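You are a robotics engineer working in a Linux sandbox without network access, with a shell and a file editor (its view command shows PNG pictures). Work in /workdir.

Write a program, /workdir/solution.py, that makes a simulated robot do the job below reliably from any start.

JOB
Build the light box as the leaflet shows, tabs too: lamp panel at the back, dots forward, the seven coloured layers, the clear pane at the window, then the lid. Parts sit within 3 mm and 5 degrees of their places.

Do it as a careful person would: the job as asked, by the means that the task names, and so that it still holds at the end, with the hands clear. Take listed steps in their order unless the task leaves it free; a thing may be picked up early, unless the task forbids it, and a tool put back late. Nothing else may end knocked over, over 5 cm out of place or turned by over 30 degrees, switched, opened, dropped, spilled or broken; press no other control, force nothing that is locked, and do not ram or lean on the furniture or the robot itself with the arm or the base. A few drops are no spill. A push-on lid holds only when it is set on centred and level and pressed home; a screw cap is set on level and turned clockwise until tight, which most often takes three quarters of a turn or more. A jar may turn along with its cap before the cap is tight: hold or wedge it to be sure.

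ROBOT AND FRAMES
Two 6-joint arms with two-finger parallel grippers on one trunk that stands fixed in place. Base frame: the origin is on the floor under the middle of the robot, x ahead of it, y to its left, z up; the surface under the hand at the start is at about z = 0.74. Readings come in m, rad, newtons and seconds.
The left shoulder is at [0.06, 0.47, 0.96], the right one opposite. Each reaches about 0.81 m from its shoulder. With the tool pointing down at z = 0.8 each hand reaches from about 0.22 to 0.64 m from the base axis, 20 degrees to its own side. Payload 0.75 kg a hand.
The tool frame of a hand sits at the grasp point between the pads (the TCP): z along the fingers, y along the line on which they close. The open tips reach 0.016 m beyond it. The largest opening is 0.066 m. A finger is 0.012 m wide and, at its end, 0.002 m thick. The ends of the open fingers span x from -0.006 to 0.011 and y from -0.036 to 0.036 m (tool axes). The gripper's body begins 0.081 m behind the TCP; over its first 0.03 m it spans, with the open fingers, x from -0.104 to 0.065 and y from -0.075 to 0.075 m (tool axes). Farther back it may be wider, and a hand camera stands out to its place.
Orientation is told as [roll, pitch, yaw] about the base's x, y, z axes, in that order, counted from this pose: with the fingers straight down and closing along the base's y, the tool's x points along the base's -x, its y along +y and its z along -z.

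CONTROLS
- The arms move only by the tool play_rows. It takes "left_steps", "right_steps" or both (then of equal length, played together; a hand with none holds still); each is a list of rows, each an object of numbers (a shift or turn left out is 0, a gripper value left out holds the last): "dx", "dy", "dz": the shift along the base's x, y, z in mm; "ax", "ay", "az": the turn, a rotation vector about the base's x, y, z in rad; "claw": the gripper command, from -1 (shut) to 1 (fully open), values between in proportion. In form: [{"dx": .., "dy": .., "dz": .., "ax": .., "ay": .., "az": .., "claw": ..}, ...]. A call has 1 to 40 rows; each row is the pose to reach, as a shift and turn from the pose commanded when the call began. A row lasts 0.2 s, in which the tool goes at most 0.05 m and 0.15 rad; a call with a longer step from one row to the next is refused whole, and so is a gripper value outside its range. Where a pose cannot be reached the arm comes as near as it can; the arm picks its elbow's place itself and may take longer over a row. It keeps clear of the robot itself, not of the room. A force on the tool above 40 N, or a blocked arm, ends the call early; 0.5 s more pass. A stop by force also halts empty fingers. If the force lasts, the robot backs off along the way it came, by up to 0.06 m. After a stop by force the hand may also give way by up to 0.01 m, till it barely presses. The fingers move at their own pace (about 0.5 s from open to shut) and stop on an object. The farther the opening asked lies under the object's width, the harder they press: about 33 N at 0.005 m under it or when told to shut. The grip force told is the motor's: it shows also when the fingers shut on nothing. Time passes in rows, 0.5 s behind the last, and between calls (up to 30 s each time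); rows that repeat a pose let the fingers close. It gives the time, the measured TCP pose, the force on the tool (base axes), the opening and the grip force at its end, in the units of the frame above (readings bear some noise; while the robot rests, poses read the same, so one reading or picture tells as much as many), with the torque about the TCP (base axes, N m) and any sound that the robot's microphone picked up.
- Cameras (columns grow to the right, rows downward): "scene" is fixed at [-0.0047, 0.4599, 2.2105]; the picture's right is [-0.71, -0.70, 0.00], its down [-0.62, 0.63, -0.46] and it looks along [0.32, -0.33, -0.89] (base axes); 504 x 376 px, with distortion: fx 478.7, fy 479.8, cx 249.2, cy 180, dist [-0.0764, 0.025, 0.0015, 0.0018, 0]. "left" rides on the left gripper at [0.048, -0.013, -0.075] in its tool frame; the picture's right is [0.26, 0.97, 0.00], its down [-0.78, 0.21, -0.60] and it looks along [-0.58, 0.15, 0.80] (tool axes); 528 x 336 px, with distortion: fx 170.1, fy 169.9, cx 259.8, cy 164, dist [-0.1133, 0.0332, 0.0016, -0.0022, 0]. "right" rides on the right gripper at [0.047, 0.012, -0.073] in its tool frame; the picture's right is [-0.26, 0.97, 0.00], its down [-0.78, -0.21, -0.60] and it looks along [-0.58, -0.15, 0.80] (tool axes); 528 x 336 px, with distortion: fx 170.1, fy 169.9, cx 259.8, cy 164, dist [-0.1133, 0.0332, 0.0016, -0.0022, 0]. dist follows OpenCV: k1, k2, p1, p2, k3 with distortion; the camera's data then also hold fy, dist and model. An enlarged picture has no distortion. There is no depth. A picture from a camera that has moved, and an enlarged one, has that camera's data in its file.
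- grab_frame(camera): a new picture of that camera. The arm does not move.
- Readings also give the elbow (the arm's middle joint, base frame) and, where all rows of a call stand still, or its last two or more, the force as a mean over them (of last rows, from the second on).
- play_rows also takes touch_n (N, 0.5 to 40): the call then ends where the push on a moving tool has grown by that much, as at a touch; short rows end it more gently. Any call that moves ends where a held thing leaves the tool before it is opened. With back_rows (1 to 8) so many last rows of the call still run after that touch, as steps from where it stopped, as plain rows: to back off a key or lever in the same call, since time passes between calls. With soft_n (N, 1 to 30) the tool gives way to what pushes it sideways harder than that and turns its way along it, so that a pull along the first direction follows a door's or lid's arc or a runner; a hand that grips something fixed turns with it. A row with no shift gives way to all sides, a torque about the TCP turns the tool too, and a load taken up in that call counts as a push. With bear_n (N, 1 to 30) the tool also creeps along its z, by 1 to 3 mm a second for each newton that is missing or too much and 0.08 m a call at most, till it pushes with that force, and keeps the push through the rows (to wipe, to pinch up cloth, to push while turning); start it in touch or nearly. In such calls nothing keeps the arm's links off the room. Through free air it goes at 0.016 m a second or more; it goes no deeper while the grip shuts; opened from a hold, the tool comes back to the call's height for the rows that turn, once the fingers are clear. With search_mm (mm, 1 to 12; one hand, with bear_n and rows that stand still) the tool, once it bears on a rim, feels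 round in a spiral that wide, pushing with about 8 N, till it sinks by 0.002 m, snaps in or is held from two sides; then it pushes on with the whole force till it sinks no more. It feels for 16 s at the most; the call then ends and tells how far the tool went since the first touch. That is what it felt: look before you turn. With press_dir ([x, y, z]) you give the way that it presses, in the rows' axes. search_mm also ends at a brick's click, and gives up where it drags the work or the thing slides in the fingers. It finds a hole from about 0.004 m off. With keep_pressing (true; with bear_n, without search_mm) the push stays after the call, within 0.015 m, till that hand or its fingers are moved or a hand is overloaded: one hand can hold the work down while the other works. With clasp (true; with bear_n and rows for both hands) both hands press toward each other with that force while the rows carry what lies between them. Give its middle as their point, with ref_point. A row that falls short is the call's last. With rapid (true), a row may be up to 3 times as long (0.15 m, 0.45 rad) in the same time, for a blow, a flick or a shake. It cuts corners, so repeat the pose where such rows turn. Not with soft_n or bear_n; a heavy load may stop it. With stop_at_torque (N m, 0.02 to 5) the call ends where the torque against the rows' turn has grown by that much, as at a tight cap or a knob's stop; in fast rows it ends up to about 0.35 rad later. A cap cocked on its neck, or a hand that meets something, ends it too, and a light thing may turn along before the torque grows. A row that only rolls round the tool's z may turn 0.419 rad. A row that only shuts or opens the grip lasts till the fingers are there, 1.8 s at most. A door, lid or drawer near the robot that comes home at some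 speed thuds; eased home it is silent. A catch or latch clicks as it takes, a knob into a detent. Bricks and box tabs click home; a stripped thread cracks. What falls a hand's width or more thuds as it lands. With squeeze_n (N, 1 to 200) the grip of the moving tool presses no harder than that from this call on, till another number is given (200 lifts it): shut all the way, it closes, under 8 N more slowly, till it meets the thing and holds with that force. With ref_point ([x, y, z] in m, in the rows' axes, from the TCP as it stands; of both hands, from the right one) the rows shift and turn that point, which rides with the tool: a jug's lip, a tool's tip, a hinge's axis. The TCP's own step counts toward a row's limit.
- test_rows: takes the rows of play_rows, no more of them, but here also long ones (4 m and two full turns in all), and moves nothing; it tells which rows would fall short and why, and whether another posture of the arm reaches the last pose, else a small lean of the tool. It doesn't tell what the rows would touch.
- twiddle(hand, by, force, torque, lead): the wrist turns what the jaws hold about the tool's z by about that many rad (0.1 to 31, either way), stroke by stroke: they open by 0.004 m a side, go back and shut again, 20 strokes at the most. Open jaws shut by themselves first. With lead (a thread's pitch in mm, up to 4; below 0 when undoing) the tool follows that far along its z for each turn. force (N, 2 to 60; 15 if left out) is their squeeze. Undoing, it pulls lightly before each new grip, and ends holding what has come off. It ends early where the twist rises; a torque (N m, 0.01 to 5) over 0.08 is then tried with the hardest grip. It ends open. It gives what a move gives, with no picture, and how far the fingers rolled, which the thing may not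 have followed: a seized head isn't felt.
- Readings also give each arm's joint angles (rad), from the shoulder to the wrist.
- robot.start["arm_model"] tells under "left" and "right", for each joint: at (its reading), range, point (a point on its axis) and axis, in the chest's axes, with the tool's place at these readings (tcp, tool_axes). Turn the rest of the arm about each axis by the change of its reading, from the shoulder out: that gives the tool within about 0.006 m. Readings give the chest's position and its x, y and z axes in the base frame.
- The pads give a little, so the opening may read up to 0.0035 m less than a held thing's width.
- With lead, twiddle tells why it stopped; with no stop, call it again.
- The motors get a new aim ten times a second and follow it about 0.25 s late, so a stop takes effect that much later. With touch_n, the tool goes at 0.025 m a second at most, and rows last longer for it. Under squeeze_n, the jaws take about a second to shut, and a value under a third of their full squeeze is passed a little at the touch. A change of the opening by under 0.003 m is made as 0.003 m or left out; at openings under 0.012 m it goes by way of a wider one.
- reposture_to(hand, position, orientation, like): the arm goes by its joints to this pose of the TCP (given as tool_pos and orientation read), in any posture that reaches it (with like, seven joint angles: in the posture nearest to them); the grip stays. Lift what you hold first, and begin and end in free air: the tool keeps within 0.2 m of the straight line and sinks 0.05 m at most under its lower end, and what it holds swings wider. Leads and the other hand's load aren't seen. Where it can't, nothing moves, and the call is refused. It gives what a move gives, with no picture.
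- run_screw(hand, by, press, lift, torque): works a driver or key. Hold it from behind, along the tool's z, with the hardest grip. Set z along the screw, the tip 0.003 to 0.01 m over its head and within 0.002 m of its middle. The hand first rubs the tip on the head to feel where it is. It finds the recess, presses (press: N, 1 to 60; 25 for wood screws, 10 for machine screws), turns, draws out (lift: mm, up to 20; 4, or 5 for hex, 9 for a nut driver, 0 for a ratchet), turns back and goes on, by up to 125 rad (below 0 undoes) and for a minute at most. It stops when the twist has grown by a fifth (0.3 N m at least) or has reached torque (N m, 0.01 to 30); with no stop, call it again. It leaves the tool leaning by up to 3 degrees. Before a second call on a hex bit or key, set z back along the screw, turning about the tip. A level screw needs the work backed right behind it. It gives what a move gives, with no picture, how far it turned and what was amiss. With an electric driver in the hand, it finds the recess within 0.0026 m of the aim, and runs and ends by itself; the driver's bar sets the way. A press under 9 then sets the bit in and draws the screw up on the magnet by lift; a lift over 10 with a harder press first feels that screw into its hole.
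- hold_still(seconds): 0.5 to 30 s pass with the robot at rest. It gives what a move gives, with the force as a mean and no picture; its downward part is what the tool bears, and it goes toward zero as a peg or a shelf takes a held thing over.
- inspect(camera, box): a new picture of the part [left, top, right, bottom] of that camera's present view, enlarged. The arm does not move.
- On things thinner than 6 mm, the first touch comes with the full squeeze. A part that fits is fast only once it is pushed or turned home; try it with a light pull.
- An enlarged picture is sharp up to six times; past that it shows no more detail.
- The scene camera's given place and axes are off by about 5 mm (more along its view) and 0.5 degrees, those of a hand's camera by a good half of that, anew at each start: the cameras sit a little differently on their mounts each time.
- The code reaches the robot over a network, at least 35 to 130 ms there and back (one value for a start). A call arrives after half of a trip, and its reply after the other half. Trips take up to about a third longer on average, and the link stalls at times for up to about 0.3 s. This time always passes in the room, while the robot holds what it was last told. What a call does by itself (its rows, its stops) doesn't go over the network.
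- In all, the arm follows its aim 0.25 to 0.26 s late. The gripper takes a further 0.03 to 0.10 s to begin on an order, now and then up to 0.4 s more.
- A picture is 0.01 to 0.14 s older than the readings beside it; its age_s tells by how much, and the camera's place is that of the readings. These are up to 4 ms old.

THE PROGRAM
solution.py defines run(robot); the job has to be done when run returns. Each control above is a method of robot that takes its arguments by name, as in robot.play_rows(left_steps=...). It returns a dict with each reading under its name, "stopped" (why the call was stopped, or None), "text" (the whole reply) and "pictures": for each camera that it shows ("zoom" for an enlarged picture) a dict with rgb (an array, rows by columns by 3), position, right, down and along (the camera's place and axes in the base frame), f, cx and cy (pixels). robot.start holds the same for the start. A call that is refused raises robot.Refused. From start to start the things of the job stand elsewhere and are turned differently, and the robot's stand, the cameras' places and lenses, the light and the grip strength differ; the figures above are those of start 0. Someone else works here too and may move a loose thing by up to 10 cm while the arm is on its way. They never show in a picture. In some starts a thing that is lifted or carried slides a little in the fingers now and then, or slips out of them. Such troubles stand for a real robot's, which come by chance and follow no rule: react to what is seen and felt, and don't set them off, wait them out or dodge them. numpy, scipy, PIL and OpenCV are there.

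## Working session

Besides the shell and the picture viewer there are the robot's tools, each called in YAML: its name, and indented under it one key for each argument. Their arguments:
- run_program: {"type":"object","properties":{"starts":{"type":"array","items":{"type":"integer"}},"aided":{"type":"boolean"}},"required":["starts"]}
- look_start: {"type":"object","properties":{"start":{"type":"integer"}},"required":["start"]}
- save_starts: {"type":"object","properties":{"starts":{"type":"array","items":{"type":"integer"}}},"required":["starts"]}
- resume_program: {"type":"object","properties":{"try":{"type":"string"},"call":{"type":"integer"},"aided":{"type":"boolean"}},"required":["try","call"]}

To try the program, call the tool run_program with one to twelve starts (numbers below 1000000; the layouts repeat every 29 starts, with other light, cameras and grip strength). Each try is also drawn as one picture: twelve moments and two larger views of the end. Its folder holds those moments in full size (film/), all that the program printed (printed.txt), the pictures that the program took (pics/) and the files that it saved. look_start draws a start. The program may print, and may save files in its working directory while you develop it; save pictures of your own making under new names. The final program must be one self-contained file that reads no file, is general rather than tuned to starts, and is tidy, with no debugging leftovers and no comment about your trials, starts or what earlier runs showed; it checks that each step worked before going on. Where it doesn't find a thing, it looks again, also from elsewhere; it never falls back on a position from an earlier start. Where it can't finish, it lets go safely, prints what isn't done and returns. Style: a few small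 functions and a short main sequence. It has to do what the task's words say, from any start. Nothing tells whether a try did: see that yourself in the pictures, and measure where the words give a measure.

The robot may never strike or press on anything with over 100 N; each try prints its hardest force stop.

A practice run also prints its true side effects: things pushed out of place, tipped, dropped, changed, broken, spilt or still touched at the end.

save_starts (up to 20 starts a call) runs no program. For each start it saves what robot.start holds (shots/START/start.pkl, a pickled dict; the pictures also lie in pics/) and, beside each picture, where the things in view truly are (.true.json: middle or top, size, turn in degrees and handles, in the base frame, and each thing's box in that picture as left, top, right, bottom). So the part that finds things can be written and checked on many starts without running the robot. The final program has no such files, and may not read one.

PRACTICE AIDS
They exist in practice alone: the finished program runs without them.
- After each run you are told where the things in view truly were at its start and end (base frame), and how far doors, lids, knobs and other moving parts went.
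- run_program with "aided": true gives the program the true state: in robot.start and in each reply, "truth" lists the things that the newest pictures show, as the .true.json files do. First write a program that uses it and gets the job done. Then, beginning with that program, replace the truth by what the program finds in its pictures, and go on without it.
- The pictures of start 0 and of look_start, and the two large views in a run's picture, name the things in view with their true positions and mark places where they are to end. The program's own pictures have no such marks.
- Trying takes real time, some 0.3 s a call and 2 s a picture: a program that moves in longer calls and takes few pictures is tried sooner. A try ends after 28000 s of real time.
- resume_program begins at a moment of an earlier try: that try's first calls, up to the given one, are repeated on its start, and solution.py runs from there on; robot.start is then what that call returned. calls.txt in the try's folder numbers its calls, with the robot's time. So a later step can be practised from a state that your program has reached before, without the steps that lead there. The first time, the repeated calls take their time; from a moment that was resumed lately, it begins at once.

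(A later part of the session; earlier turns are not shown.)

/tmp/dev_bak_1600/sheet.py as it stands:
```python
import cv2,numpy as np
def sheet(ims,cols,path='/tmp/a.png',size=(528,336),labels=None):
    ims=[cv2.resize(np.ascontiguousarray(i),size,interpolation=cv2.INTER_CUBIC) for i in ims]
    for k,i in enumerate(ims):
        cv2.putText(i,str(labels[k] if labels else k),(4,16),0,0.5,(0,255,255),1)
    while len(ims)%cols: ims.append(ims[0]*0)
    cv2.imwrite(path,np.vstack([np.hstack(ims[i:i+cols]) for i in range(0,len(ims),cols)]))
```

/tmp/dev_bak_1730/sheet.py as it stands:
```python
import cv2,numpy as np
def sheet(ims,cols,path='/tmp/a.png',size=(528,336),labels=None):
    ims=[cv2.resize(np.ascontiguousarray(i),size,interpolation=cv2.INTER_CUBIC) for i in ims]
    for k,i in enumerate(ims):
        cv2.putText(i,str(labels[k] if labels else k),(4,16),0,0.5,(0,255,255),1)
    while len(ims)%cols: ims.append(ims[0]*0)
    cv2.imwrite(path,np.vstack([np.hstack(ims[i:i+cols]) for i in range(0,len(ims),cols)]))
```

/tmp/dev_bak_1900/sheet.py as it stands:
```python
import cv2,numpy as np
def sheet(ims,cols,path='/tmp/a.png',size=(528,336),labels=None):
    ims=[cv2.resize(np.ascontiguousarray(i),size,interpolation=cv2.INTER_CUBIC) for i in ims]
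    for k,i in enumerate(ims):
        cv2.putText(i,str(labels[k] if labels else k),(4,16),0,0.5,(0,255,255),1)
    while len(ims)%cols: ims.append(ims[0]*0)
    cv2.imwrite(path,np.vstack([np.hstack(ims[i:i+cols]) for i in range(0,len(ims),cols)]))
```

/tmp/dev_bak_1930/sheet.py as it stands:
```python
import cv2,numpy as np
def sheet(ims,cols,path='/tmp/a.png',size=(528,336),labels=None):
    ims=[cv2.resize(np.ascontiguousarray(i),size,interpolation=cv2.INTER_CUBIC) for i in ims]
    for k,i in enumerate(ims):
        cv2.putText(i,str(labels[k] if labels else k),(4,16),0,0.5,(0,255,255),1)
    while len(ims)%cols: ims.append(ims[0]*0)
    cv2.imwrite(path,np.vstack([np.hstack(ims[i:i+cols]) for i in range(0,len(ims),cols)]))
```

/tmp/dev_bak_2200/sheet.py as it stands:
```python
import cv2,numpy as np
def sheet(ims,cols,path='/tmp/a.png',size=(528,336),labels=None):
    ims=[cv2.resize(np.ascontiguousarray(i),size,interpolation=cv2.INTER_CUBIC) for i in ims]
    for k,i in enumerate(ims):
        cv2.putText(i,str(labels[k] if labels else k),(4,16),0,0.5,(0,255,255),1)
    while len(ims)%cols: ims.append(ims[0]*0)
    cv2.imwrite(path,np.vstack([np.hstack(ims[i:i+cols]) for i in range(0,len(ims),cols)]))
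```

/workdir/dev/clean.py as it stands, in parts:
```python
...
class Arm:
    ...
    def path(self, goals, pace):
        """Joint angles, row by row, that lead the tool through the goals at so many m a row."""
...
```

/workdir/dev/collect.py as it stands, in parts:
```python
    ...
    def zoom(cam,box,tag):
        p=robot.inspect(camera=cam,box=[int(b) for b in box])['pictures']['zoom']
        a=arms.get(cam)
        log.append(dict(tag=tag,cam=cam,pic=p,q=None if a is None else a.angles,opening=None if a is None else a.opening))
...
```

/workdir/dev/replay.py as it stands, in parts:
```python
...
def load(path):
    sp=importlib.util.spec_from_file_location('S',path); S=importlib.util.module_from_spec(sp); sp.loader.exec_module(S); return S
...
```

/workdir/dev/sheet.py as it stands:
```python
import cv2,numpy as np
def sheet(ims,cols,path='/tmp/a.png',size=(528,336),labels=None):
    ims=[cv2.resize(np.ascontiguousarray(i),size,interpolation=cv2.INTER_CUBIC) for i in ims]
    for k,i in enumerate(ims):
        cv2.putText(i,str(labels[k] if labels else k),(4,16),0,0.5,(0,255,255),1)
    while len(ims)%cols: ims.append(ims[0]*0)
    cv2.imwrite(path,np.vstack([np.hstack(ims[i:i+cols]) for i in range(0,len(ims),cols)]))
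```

run_program:
  starts: [313,314,315,316,317,318,319,320,321,322,323,324]

```text
start 313: the program ran to its end; ended at 537 s after 375 calls; force stops 0; side effects: none; picture: runs/063_start313/film.png
truly, at the start (base frame, m): clear pane middle [0.432, -0.175, 0.801], turned -90.0 degrees; purple landscape layer middle [0.492, 0.235, 0.801], turned -90.0 degrees; blue landscape layer middle [0.465, -0.175, 0.801], turned -90.0 degrees; teal landscape layer middle [0.452, 0.235, 0.801], turned -90.0 degrees; green landscape layer middle [0.502, -0.175, 0.801], turned -90.0 degrees; yellow landscape layer middle [0.572, 0.235, 0.801], turned -90.0 degrees; orange landscape layer middle [0.532, 0.235, 0.801], turned -90.0 degrees; pink landscape layer middle [0.537, -0.175, 0.801], turned -90.0 degrees; white lamp panel middle [0.612, 0.235, 0.801], turned -90.0 degrees; wooden light box lid middle [0.659, -0.136, 0.776], turned 174.0 degrees; white light box frame middle [0.495, 0.03, 0.794], turned -90.0 degrees; slate project board middle [0.565, 0.03, 0.755], turned -90.0 degrees
truly, at the end (base frame, m): clear pane middle [0.45, 0.03, 0.809], turned -90.0 degrees; purple landscape layer middle [0.462, 0.03, 0.809], turned -90.0 degrees; blue landscape layer middle [0.473, 0.03, 0.809], turned -90.0 degrees; teal landscape layer middle [0.484, 0.03, 0.809], turned -90.0 degrees; green landscape layer middle [0.495, 0.03, 0.809], turned -90.0 degrees; yellow landscape layer middle [0.506, 0.031, 0.809], turned -90.0 degrees; orange landscape layer middle [0.517, 0.03, 0.809], turned -90.0 degrees; pink landscape layer middle [0.528, 0.03, 0.809], turned -90.0 degrees; white lamp panel middle [0.539, 0.03, 0.809], turned -90.0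 degrees; wooden light box lid middle [0.494, 0.031, 0.861], turned -90.0 degrees
The light box is built.

start 314: the program ran to its end; ended at 503 s after 388 calls; force stops 0; side effects: none; picture: runs/063_start314/film.png
truly, at the start (base frame, m): clear pane middle [0.432, -0.175, 0.801], turned -90.0 degrees; purple landscape layer middle [0.492, 0.235, 0.801], turned -90.0 degrees; blue landscape layer middle [0.465, -0.175, 0.801], turned -90.0 degrees; teal landscape layer middle [0.452, 0.235, 0.801], turned -90.0 degrees; green landscape layer middle [0.502, -0.175, 0.801], turned -90.0 degrees; yellow landscape layer middle [0.572, 0.235, 0.801], turned -90.0 degrees; orange landscape layer middle [0.532, 0.235, 0.801], turned -90.0 degrees; pink landscape layer middle [0.537, -0.175, 0.801], turned -90.0 degrees; white lamp panel middle [0.612, 0.235, 0.801], turned -90.0 degrees; wooden light box lid middle [0.665, -0.161, 0.776], turned 123.0 degrees; white light box frame middle [0.495, 0.03, 0.794], turned -90.0 degrees; teal box lid flap middle [0.6, 0.914, 0.741], turned to 0.0 degrees (shut 90.0, open 0.0)
truly, at the end (base frame, m): clear pane middle [0.451, 0.03, 0.809], turned -90.0 degrees; purple landscape layer middle [0.462, 0.03, 0.809], turned -90.0 degrees; teal landscape layer middle [0.484, 0.03, 0.809], turned -90.0 degrees; yellow landscape layer middle [0.506, 0.03, 0.809], turned -90.0 degrees; orange landscape layer middle [0.517, 0.03, 0.809], turned -90.0 degrees; wooden light box lid middle [0.495, 0.03, 0.861], turned 90.0 degrees
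truly, parts that move: teal box lid flap turns from 90 (shut) to 0 (open) degrees: 0 at the start, 0 to 0 on the way, 0 at the end
The light box is built.

start 315: the program ran to its end; ended at 518 s after 391 calls; force stops 0; side effects: none; picture: runs/063_start315/film.png
truly, at the start (base frame, m): clear pane middle [0.432, -0.175, 0.801], turned -90.0 degrees; purple landscape layer middle [0.492, 0.235, 0.801], turned -90.0 degrees; blue landscape layer middle [0.465, -0.175, 0.801], turned -90.0 degrees; teal landscape layer middle [0.452, 0.235, 0.801], turned -90.0 degrees; green landscape layer middle [0.502, -0.175, 0.801], turned -90.0 degrees; yellow landscape layer middle [0.572, 0.235, 0.801], turned -90.0 degrees; orange landscape layer middle [0.532, 0.235, 0.801], turned -90.0 degrees; pink landscape layer middle [0.537, -0.175, 0.801], turned -90.0 degrees; white lamp panel middle [0.612, 0.235, 0.801], turned -90.0 degrees; wooden light box lid middle [0.669, -0.182, 0.776], turned 104.0 degrees; white light box frame middle [0.495, 0.03, 0.794], turned -90.0 degrees; teal box lid flap middle [0.6, 0.914, 0.741], turned to 0.0 degrees (shut 90.0, open 0.0)
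truly, at the end (base frame, m): clear pane middle [0.451, 0.029, 0.809], turned -90.0 degrees; purple landscape layer middle [0.461, 0.03, 0.809], turned -90.0 degrees; teal landscape layer middle [0.483, 0.03, 0.809], turned -90.0 degrees; wooden light box lid middle [0.495, 0.03, 0.861], turned 90.0 degrees
truly, parts that move: teal box lid flap turns from 90 (shut) to 0 (open) degrees: 0 at the start, 0 to 0 on the way, 0 at the end
The light box is built.

start 316: the program ran to its end; ended at 523 s after 375 calls; force stops 0; side effects: none; picture: runs/063_start316/film.png
truly, at the start (base frame, m): clear pane middle [0.432, -0.175, 0.801], turned -90.0 degrees; purple landscape layer middle [0.492, 0.235, 0.801], turned -90.0 degrees; blue landscape layer middle [0.465, -0.175, 0.801], turned -90.0 degrees; teal landscape layer middle [0.452, 0.235, 0.801], turned -90.0 degrees; green landscape layer middle [0.502, -0.175, 0.801], turned -90.0 degrees; yellow landscape layer middle [0.572, 0.235, 0.801], turned -90.0 degrees; orange landscape layer middle [0.532, 0.235, 0.801], turned -90.0 degrees; pink landscape layer middle [0.537, -0.175, 0.801], turned -90.0 degrees; white lamp panel middle [0.612, 0.235, 0.801], turned -90.0 degrees; wooden light box lid middle [0.647, -0.149, 0.776], turned 152.0 degrees; white light box frame middle [0.495, 0.03, 0.794], turned -90.0 degrees; slate project board middle [0.565, 0.03, 0.755], turned -90.0 degrees; teal box right lid wing middle [0.5, 1.006, 0.741], turned to 0.0 degrees (shut 90.0, open 0.0); teal box lid flap middle [0.6, 0.914, 0.741], turned to 0.0 degrees (shut 90.0, open 0.0)
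truly, at the end (base frame, m): clear pane middle [0.451, 0.03, 0.809], turned -90.0 degrees; purple landscape layer middle [0.462, 0.031, 0.809], turned -90.0 degrees; teal landscape layer middle [0.484, 0.03, 0.809], turned -90.0 degrees; wooden light box lid middle [0.495, 0.03, 0.861], turned 89.0 degrees
truly, parts that move: teal box right lid wing turns from 90 (shut) to 0 (open) degrees: 0 at the start, 0 to 0 on the way, 0 at the end; teal box lid flap turns from 90 (shut) to 0 (open) degrees: 0 at the start, 0 to 0 on the way, 0 at the end
The light box is built.

start 317: the program ran to its end; ended at 514 s after 364 calls; force stops 0; side effects: none; picture: runs/063_start317/film.png
truly, at the start (base frame, m): clear pane middle [0.432, -0.175, 0.801], turned -90.0 degrees; purple landscape layer middle [0.492, 0.235, 0.801], turned -90.0 degrees; blue landscape layer middle [0.465, -0.175, 0.801], turned -90.0 degrees; teal landscape layer middle [0.452, 0.235, 0.801], turned -90.0 degrees; green landscape layer middle [0.502, -0.175, 0.801], turned -90.0 degrees; yellow landscape layer middle [0.572, 0.235, 0.801], turned -90.0 degrees; orange landscape layer middle [0.532, 0.235, 0.801], turned -90.0 degrees; pink landscape layer middle [0.537, -0.175, 0.801], turned -90.0 degrees; white lamp panel middle [0.612, 0.235, 0.801], turned -90.0 degrees; wooden light box lid middle [0.661, -0.109, 0.776], turned 111.0 degrees; white light box frame middle [0.495, 0.03, 0.794], turned -90.0 degrees; slate project board middle [0.565, 0.03, 0.755], turned -90.0 degrees
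truly, at the end (base frame, m): clear pane middle [0.451, 0.03, 0.809], turned -90.0 degrees; purple landscape layer middle [0.462, 0.03, 0.809], turned -90.0 degrees; teal landscape layer middle [0.484, 0.03, 0.809], turned -90.0 degrees; orange landscape layer middle [0.517, 0.031, 0.809], turned -90.0 degrees; wooden light box lid middle [0.494, 0.03, 0.861], turned 90.0 degrees
The light box is built.

start 318: the program ran to its end; ended at 529 s after 390 calls; force stops 0; side effects: none; picture: runs/063_start318/film.png
truly, at the start (base frame, m): clear pane middle [0.432, -0.175, 0.801], turned -90.0 degrees; purple landscape layer middle [0.492, 0.235, 0.801], turned -90.0 degrees; blue landscape layer middle [0.465, -0.175, 0.801], turned -90.0 degrees; teal landscape layer middle [0.452, 0.235, 0.801], turned -90.0 degrees; green landscape layer middle [0.502, -0.175, 0.801], turned -90.0 degrees; yellow landscape layer middle [0.572, 0.235, 0.801], turned -90.0 degrees; orange landscape layer middle [0.532, 0.235, 0.801], turned -90.0 degrees; pink landscape layer middle [0.537, -0.175, 0.801], turned -90.0 degrees; white lamp panel middle [0.612, 0.235, 0.801], turned -90.0 degrees; wooden light box lid middle [0.668, -0.156, 0.776], turned 95.0 degrees; white light box frame middle [0.495, 0.03, 0.794], turned -90.0 degrees
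truly, at the end (base frame, m): clear pane middle [0.45, 0.03, 0.809], turned -90.0 degrees; purple landscape layer middle [0.461, 0.031, 0.809], turned -90.0 degrees; blue landscape layer middle [0.473, 0.03, 0.809], turned -90.0 degrees; teal landscape layer middle [0.484, 0.03, 0.809], turned -90.0 degrees; yellow landscape layer middle [0.505, 0.03, 0.809], turned -90.0 degrees; orange landscape layer middle [0.517, 0.03, 0.809], turned -90.0 degrees; white lamp panel middle [0.539, 0.03, 0.809], turned -90.0 degrees; wooden light box lid middle [0.494, 0.031, 0.861], turned 90.0 degrees
The light box is built.

start 319: the program ran to its end; ended at 538 s after 386 calls; force stops 0; side effects: none; picture: runs/063_start319/film.png
truly, at the start (base frame, m): clear pane middle [0.432, -0.175, 0.801], turned -90.0 degrees; purple landscape layer middle [0.492, 0.235, 0.801], turned -90.0 degrees; blue landscape layer middle [0.465, -0.175, 0.801], turned -90.0 degrees; teal landscape layer middle [0.452, 0.235, 0.801], turned -90.0 degrees; green landscape layer middle [0.502, -0.175, 0.801], turned -90.0 degrees; yellow landscape layer middle [0.572, 0.235, 0.801], turned -90.0 degrees; orange landscape layer middle [0.532, 0.235, 0.801], turned -90.0 degrees; pink landscape layer middle [0.537, -0.175, 0.801], turned -90.0 degrees; white lamp panel middle [0.612, 0.235, 0.801], turned -90.0 degrees; wooden light box lid middle [0.66, -0.15, 0.776], turned 75.0 degrees; white light box frame middle [0.495, 0.03, 0.794], turned -90.0 degrees; slate project board middle [0.565, 0.03, 0.755], turned -90.0 degrees; teal box lid flap middle [0.6, 0.914, 0.741], turned to 0.0 degrees (shut 90.0, open 0.0)
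truly, at the end (base frame, m): clear pane middle [0.451, 0.03, 0.809], turned -90.0 degrees; purple landscape layer middle [0.462, 0.03, 0.809], turned -90.0 degrees; teal landscape layer middle [0.484, 0.03, 0.809], turned -90.0 degrees; wooden light box lid middle [0.495, 0.03, 0.861], turned 90.0 degrees
truly, parts that move: teal box lid flap turns from 90 (shut) to 0 (open) degrees: 0 at the start, 0 to 0 on the way, 0 at the end
The light box is built.

start 320: the program ran to its end; ended at 517 s after 376 calls; force stops 0; side effects: none; picture: runs/063_start320/film.png
truly, at the start (base frame, m): clear pane middle [0.432, -0.175, 0.801], turned -90.0 degrees; purple landscape layer middle [0.492, 0.235, 0.801], turned -90.0 degrees; blue landscape layer middle [0.465, -0.175, 0.801], turned -90.0 degrees; teal landscape layer middle [0.452, 0.235, 0.801], turned -90.0 degrees; green landscape layer middle [0.502, -0.175, 0.801], turned -90.0 degrees; yellow landscape layer middle [0.572, 0.235, 0.801], turned -90.0 degrees; orange landscape layer middle [0.532, 0.235, 0.801], turned -90.0 degrees; pink landscape layer middle [0.537, -0.175, 0.801], turned -90.0 degrees; white lamp panel middle [0.612, 0.235, 0.801], turned -90.0 degrees; wooden light box lid middle [0.635, -0.175, 0.776], turned -90.0 degrees; white light box frame middle [0.495, 0.03, 0.794], turned -90.0 degrees; slate project board middle [0.565, 0.03, 0.755], turned -90.0 degrees; teal box lid flap middle [0.6, 0.914, 0.741], turned to 0.0 degrees (shut 90.0, open 0.0)
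truly, at the end (base frame, m): clear pane middle [0.451, 0.03, 0.809], turned -90.0 degrees; purple landscape layer middle [0.461, 0.03, 0.809], turned -90.0 degrees; teal landscape layer middle [0.483, 0.029, 0.809], turned -90.0 degrees; wooden light box lid middle [0.495, 0.029, 0.861], turned -90.0 degrees
truly, parts that move: teal box lid flap turns from 90 (shut) to 0 (open) degrees: 0 at the start, 0 to 0 on the way, 0 at the end
The light box is built.

start 321: the program ran to its end; ended at 550 s after 420 calls; force stops 0; side effects: none; picture: runs/063_start321/film.png
truly, at the start (base frame, m): clear pane middle [0.432, -0.275, 0.801], turned -90.0 degrees; purple landscape layer middle [0.492, 0.135, 0.801], turned -90.0 degrees; blue landscape layer middle [0.465, -0.275, 0.801], turned -90.0 degrees; teal landscape layer middle [0.452, 0.135, 0.801], turned -90.0 degrees; green landscape layer middle [0.502, -0.275, 0.801], turned -90.0 degrees; yellow landscape layer middle [0.572, 0.135, 0.801], turned -90.0 degrees; orange landscape layer middle [0.532, 0.135, 0.801], turned -90.0 degrees; pink landscape layer middle [0.537, -0.275, 0.801], turned -90.0 degrees; white lamp panel middle [0.612, 0.135, 0.801], turned -90.0 degrees; wooden light box lid middle [0.662, -0.195, 0.776], turned -99.0 degrees; teal box lid flap middle [0.6, 0.814, 0.741], turned to 0.0 degrees (shut 90.0, open 0.0); teal box right lid wing middle [0.501, 0.905, 0.741], turned to 0.0 degrees (shut 90.0, open 0.0); white light box frame middle [0.495, -0.07, 0.794], turned -90.0 degrees; teal box lid middle [0.6, 0.908, 0.741], turned to 0.0 degrees (shut 90.0, open 0.0); slate project board middle [0.565, -0.07, 0.755], turned -90.0 degrees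; teal box right back ear middle [0.491, 1.008, 0.741], turned to 0.0 degrees (shut 90.0, open 0.0)
truly, at the end (base frame, m): clear pane middle [0.451, -0.071, 0.809], turned -90.0 degrees; purple landscape layer middle [0.462, -0.07, 0.809], turned -90.0 degrees; teal landscape layer middle [0.484, -0.07, 0.809], turned -90.0 degrees; yellow landscape layer middle [0.506, -0.07, 0.809], turned -90.0 degrees; orange landscape layer middle [0.517, -0.07, 0.809], turned -90.0 degrees; white lamp panel middle [0.539, -0.07, 0.809], turned -90.0 degrees; wooden light box lid middle [0.494, -0.07, 0.861], turned -90.0 degrees
truly, parts that move: teal box lid flap turns from 90 (shut) to 0 (open) degrees: 0 at the start, 0 to 0 on the way, 0 at the end; teal box right lid wing turns from 90 (shut) to 0 (open) degrees: 0 at the start, 0 to 0 on the way, 0 at the end; teal box lid turns from 90 (shut) to 0 (open) degrees: 0 at the start, 0 to 0 on the way, 0 at the end; teal box right back ear turns from 90 (shut) to 0 (open) degrees: 0 at the start, 0 to 0 on the way, 0 at the end
The light box is built.

start 322: the program ran to its end; ended at 556 s after 416 calls; force stops 0; side effects: none; picture: runs/063_start322/film.png
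truly, at the start (base frame, m): clear pane middle [0.432, -0.175, 0.801], turned -90.0 degrees; purple landscape layer middle [0.492, 0.235, 0.801], turned -90.0 degrees; blue landscape layer middle [0.465, -0.175, 0.801], turned -90.0 degrees; teal landscape layer middle [0.452, 0.235, 0.801], turned -90.0 degrees; green landscape layer middle [0.502, -0.175, 0.801], turned -90.0 degrees; yellow landscape layer middle [0.572, 0.235, 0.801], turned -90.0 degrees; orange landscape layer middle [0.532, 0.235, 0.801], turned -90.0 degrees; pink landscape layer middle [0.537, -0.175, 0.801], turned -90.0 degrees; white lamp panel middle [0.612, 0.235, 0.801], turned -90.0 degrees; wooden light box lid middle [0.668, -0.072, 0.776], turned -18.0 degrees; white light box frame middle [0.495, 0.03, 0.794], turned -90.0 degrees; teal box lid flap middle [0.6, 0.914, 0.741], turned to 0.0 degrees (shut 90.0, open 0.0); slate project board middle [0.565, 0.03, 0.755], turned -90.0 degrees
truly, at the end (base frame, m): clear pane middle [0.451, 0.03, 0.809], turned -90.0 degrees; purple landscape layer middle [0.462, 0.03, 0.809], turned -90.0 degrees; teal landscape layer middle [0.483, 0.03, 0.809], turned -90.0 degrees; wooden light box lid middle [0.495, 0.03, 0.861], turned 90.0 degrees
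truly, parts that move: teal box lid flap turns from 90 (shut) to 0 (open) degrees: 0 at the start, 0 to 0 on the way, 0 at the end
The light box is built.

start 323: the program ran to its end; ended at 542 s after 392 calls; force stops 0; side effects: none; picture: runs/063_start323/film.png
truly, at the start (base frame, m): clear pane middle [0.432, -0.175, 0.801], turned -90.0 degrees; purple landscape layer middle [0.492, 0.235, 0.801], turned -90.0 degrees; blue landscape layer middle [0.465, -0.175, 0.801], turned -90.0 degrees; teal landscape layer middle [0.452, 0.235, 0.801], turned -90.0 degrees; green landscape layer middle [0.502, -0.175, 0.801], turned -90.0 degrees; yellow landscape layer middle [0.572, 0.235, 0.801], turned -90.0 degrees; orange landscape layer middle [0.532, 0.235, 0.801], turned -90.0 degrees; pink landscape layer middle [0.537, -0.175, 0.801], turned -90.0 degrees; white lamp panel middle [0.612, 0.235, 0.801], turned -90.0 degrees; wooden light box lid middle [0.672, -0.085, 0.776], turned -175.0 degrees; white light box frame middle [0.495, 0.03, 0.794], turned -90.0 degrees; teal box lid flap middle [0.6, 0.914, 0.741], turned to 0.0 degrees (shut 90.0, open 0.0); slate project board middle [0.565, 0.03, 0.755], turned -90.0 degrees
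truly, at the end (base frame, m): clear pane middle [0.451, 0.03, 0.809], turned -90.0 degrees; purple landscape layer middle [0.461, 0.03, 0.809], turned -90.0 degrees; teal landscape layer middle [0.484, 0.03, 0.809], turned -90.0 degrees; yellow landscape layer middle [0.505, 0.029, 0.809], turned -90.0 degrees; orange landscape layer middle [0.517, 0.03, 0.809], turned -90.0 degrees; white lamp panel middle [0.539, 0.03, 0.809], turned -90.0 degrees; wooden light box lid middle [0.494, 0.03, 0.861], turned 90.0 degrees
truly, parts that move: teal box lid flap turns from 90 (shut) to 0 (open) degrees: 0 at the start, 0 to 0 on the way, 0 at the end
The light box is built.

start 324: the program ran to its end; ended at 491 s after 363 calls; force stops 0; side effects: none; picture: runs/063_start324/film.png
truly, at the start (base frame, m): clear pane middle [0.432, -0.175, 0.801], turned -90.0 degrees; purple landscape layer middle [0.492, 0.235, 0.801], turned -90.0 degrees; blue landscape layer middle [0.465, -0.175, 0.801], turned -90.0 degrees; teal landscape layer middle [0.452, 0.235, 0.801], turned -90.0 degrees; green landscape layer middle [0.502, -0.175, 0.801], turned -90.0 degrees; yellow landscape layer middle [0.572, 0.235, 0.801], turned -90.0 degrees; orange landscape layer middle [0.532, 0.235, 0.801], turned -90.0 degrees; pink landscape layer middle [0.537, -0.175, 0.801], turned -90.0 degrees; white lamp panel middle [0.612, 0.235, 0.801], turned -90.0 degrees; wooden light box lid middle [0.665, -0.102, 0.776], turned 34.0 degrees; white light box frame middle [0.495, 0.03, 0.794], turned -90.0 degrees; teal box lid flap middle [0.6, 0.914, 0.741], turned to 0.0 degrees (shut 90.0, open 0.0); slate project board middle [0.565, 0.03, 0.755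], turned -90.0 degrees
truly, at the end (base frame, m): clear pane middle [0.451, 0.029, 0.809], turned -90.0 degrees; purple landscape layer middle [0.462, 0.03, 0.809], turned -90.0 degrees; blue landscape layer middle [0.472, 0.03, 0.809], turned -90.0 degrees; teal landscape layer middle [0.484, 0.03, 0.809], turned -90.0 degrees; yellow landscape layer middle [0.506, 0.03, 0.809], turned -90.0 degrees; orange landscape layer middle [0.517, 0.03, 0.809], turned -90.0 degrees; wooden light box lid middle [0.495, 0.03, 0.861], turned 90.0 degrees
truly, parts that move: teal box lid flap turns from 90 (shut) to 0 (open) degrees: 0 at the start, 0 to 0 on the way, 0 at the end
The light box is built.
```

```bash
cd /workdir; cat /tmp/upics.py | head -30; ls runs/063_start313; ls runs/063_start313/pics | tail -3; sed -n 300,304p runs/063_start313/calls.txt; cat runs/063*/printed.txt | sort | uniq -c
```

```text
import sys,glob,cv2,numpy as np,os; sys.path.insert(0,'/workdir/dev')
from sheet import sheet
d=glob.glob(f'/workdir/runs/{sys.argv[1]}*')[0]
ins=[int(l.split()[0]) for l in open(d+'/calls.txt') if l.split()[-1]=='inspect']
files=sorted(glob.glob(d+'/pics/*zoom.png'),key=lambda f:int(os.path.basename(f).split('_')[0]))
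print(len(ins),len(files)); at=dict(zip(ins,files))
ims=[np.uint8(255*(cv2.imread(at[int(n)])/255.)**.7) for n in sys.argv[2:]]
n=len(ims); sheet(ims,2 if n<5 else 3,size=(760,482) if n<5 else (600,381),labels=sys.argv[2:])
calls.txt
film
film.png
pics
printed.txt
solution.py
410_zoom.png
415_zoom.json
415_zoom.png
300 417.1 s inspect
301 419.1 s play_rows
302 419.2 s inspect
303 421.0 s play_rows
304 422.6 s play_rows
     12 The light box is built.
```

View /workdir/runs/063_start322/film.png

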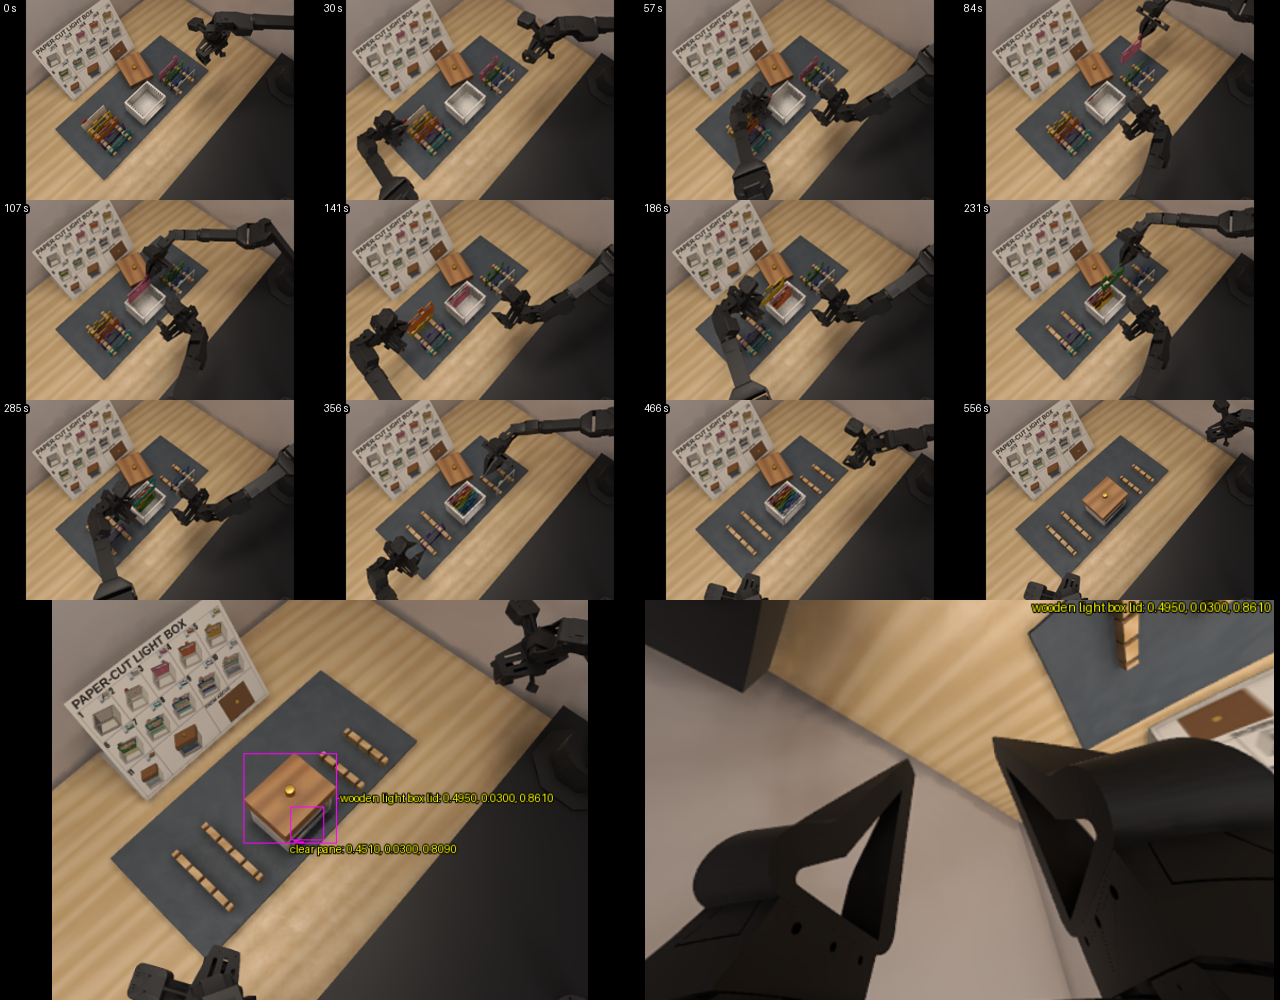

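```bash
cd /workdir; cat > /tmp/prelid.py <<'E'
import glob,json,os,sys,cv2,numpy as np
sys.path.insert(0,'/workdir/dev')
from sheet import sheet
ims=[];labels=[]
for d in sorted(glob.glob(f'/workdir/runs/{sys.argv[1]}*')):
    fy=-0.07 if int(d.split('start')[1])%29 in(2,18,22) else 0.03
    best=None
    for f in sorted(glob.glob(d+'/pics/*zoom.json'),key=lambda f:int(os.path.basename(f).split('_')[0])):
        p=json.load(open(f))['position']
        if p[0]<0.37 and abs(p[1]-fy)<0.07 and p[2]<1.06: best=f
    im=cv2.imread(best[:-5]+'.png'); ims.append(np.uint8(255*(im[::-1,::-1]/255.)**.7)); labels.append(d.split('start')[1])
sheet(ims,4,size=(480,304),labels=labels)
E
python /tmp/prelid.py 063
```

```text
(no output)
```

View /tmp/a.png

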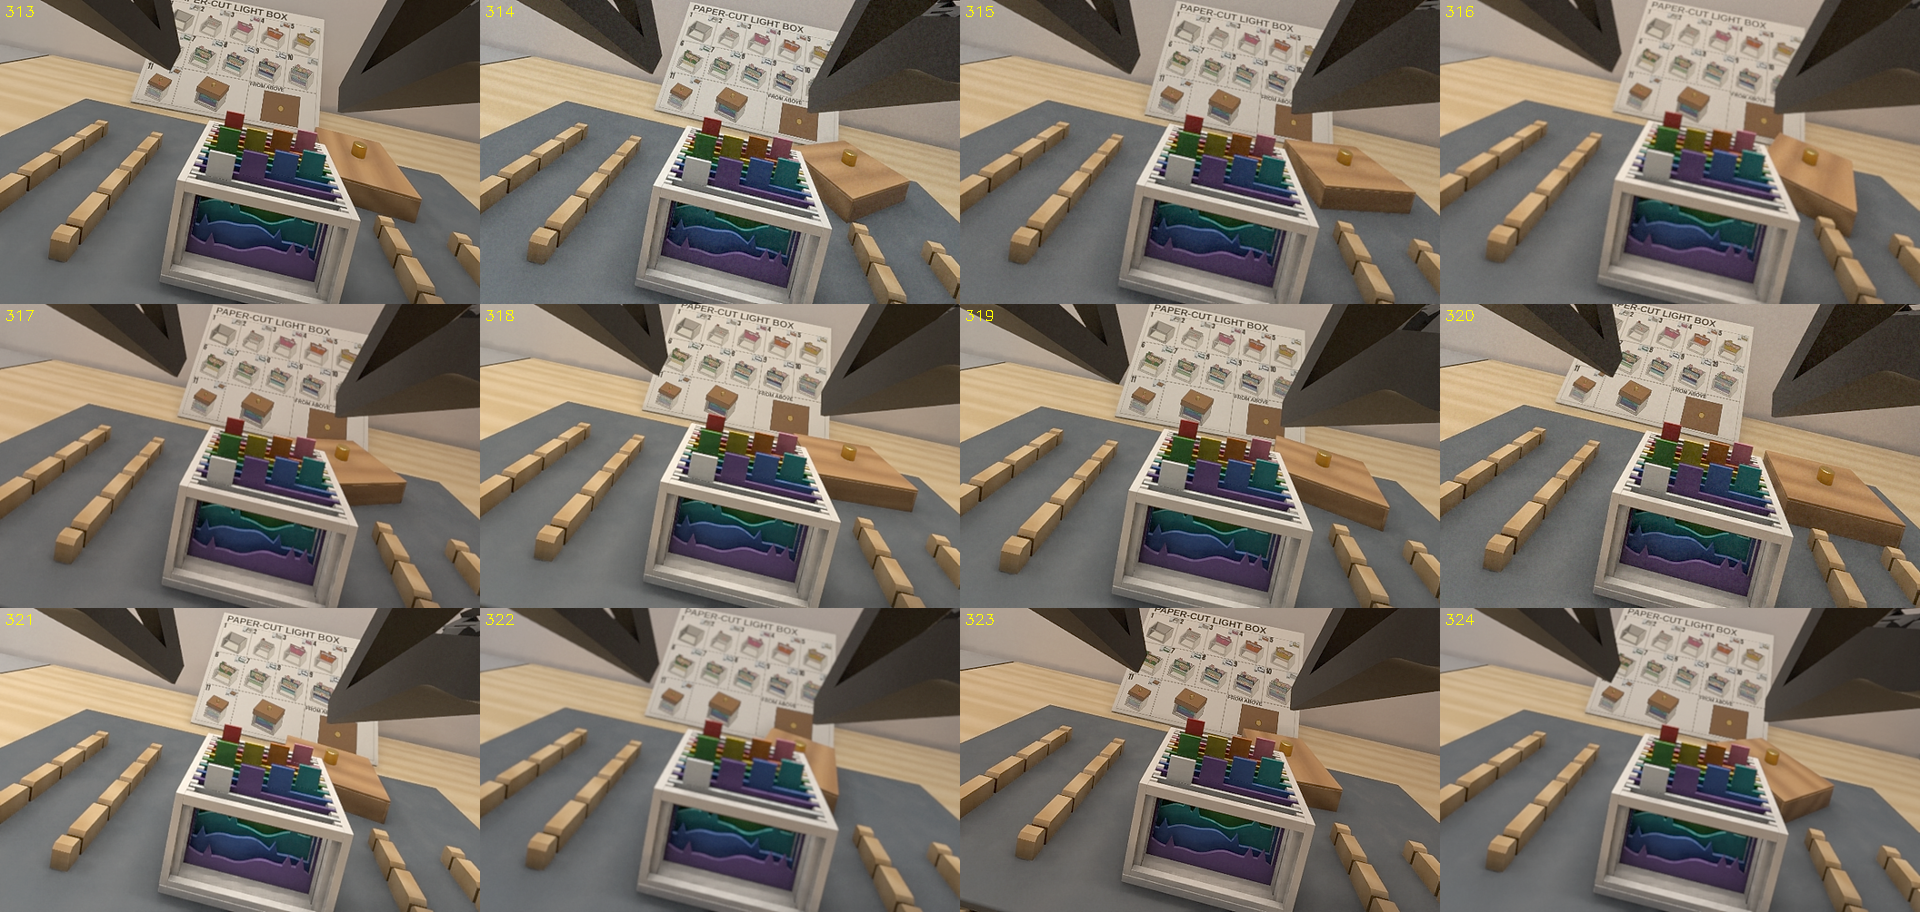

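```bash
cd /workdir; python - <<'E'
import glob,json,os,numpy as np
for d in sorted(glob.glob('/workdir/runs/063*'))+sorted(glob.glob('/workdir/runs/058_start212'))+sorted(glob.glob('/workdir/runs/058_start306')):
    ins=[int(l.split()[0]) for l in open(d+'/calls.txt') if l.split()[-1]=='inspect']
    J=[json.load(open(f)) for f in sorted(glob.glob(d+'/pics/*zoom.json'),key=lambda f:int(os.path.basename(f).split('_')[0]))]
    fy=-0.07 if int(d.split('start')[1])%29 in(2,18,22) else 0.03
    # pictures taken from high up beside the frame while facing across: the approach of a hand-over
    ho=[c for c,j in zip(ins,J) if j['position'][2]>1.085 and abs(j['along'][1])>0.6 and 0.38<j['position'][0]<0.56]
    fs=[round(j['f']) for j in J]
    from collections import Counter
    tall=[c for c,j in zip(ins,J) if j['position'][0]<0.37 and abs(j['position'][1]-fy)<0.07 and j['position'][2]<1.06]
    groups=np.split(tall,np.flatnonzero(np.diff(tall)>12)+1)
    print(d[-3:],[f"{g[0]}+{g[-1]-g[0]}" for g in groups],'end',ins[-1],ho)
E
cmp solution.py /tmp/final_2200.py && cmp solution.py runs/063_start313/solution.py && echo same
```

```text
313 ['30+23', '66+20', '99+23', '135+23', '171+20', '204+20', '237+23', '273+23', '309+23'] end 371 []
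314 ['28+23', '64+20', '97+23', '135+26', '174+20', '209+23', '245+23', '283+26', '322+23'] end 384 []
315 ['28+23', '64+20', '97+23', '135+26', '174+23', '212+20', '245+20', '278+23', '314+20'] end 387 []
316 ['28+23', '64+20', '97+26', '136+23', '172+23', '208+20', '241+20', '274+23', '310+20'] end 371 []
317 ['27+29', '69+20', '102+26', '141+20', '174+23', '210+17', '240+20', '273+17', '303+20'] end 360 []
318 ['29+20', '62+23', '100+20', '135+23', '171+23', '209+23', '245+26', '286+23', '322+23'] end 386 []
319 ['28+26', '67+23', '103+29', '145+23', '181+20', '214+20', '247+17', '277+23', '313+20'] end 382 []
320 ['27+23', '63+26', '104+17', '134+20', '167+23', '205+20', '238+26', '279+17', '309+26'] end 372 []
321 ['28+35', '78+17', '110+23', '148+20', '183+20', '216+29', '260+20', '295+26', '336+23'] end 416 []
322 ['28+23', '64+32', '109+26', '148+23', '184+26', '223+20', '256+20', '289+26', '328+23'] end 412 []
323 ['27+26', '66+20', '99+20', '132+20', '165+23', '201+20', '234+20', '267+23', '303+20'] end 388 []
324 ['28+20', '61+23', '97+20', '130+20', '163+23', '199+20', '232+23', '268+17', '298+20'] end 359 []
212 ['27+20', '60+3', '79+0', '102+3', '122+22', '157+35', '205+23', '241+20', '278+23', '318+20', '351+23', '387+17'] end 449 []
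306 ['27+20', '60+20', '93+17', '123+17', '153+19', '189+13', '215+20', '248+17', '278+20', '311+26'] end 376 []
same
```

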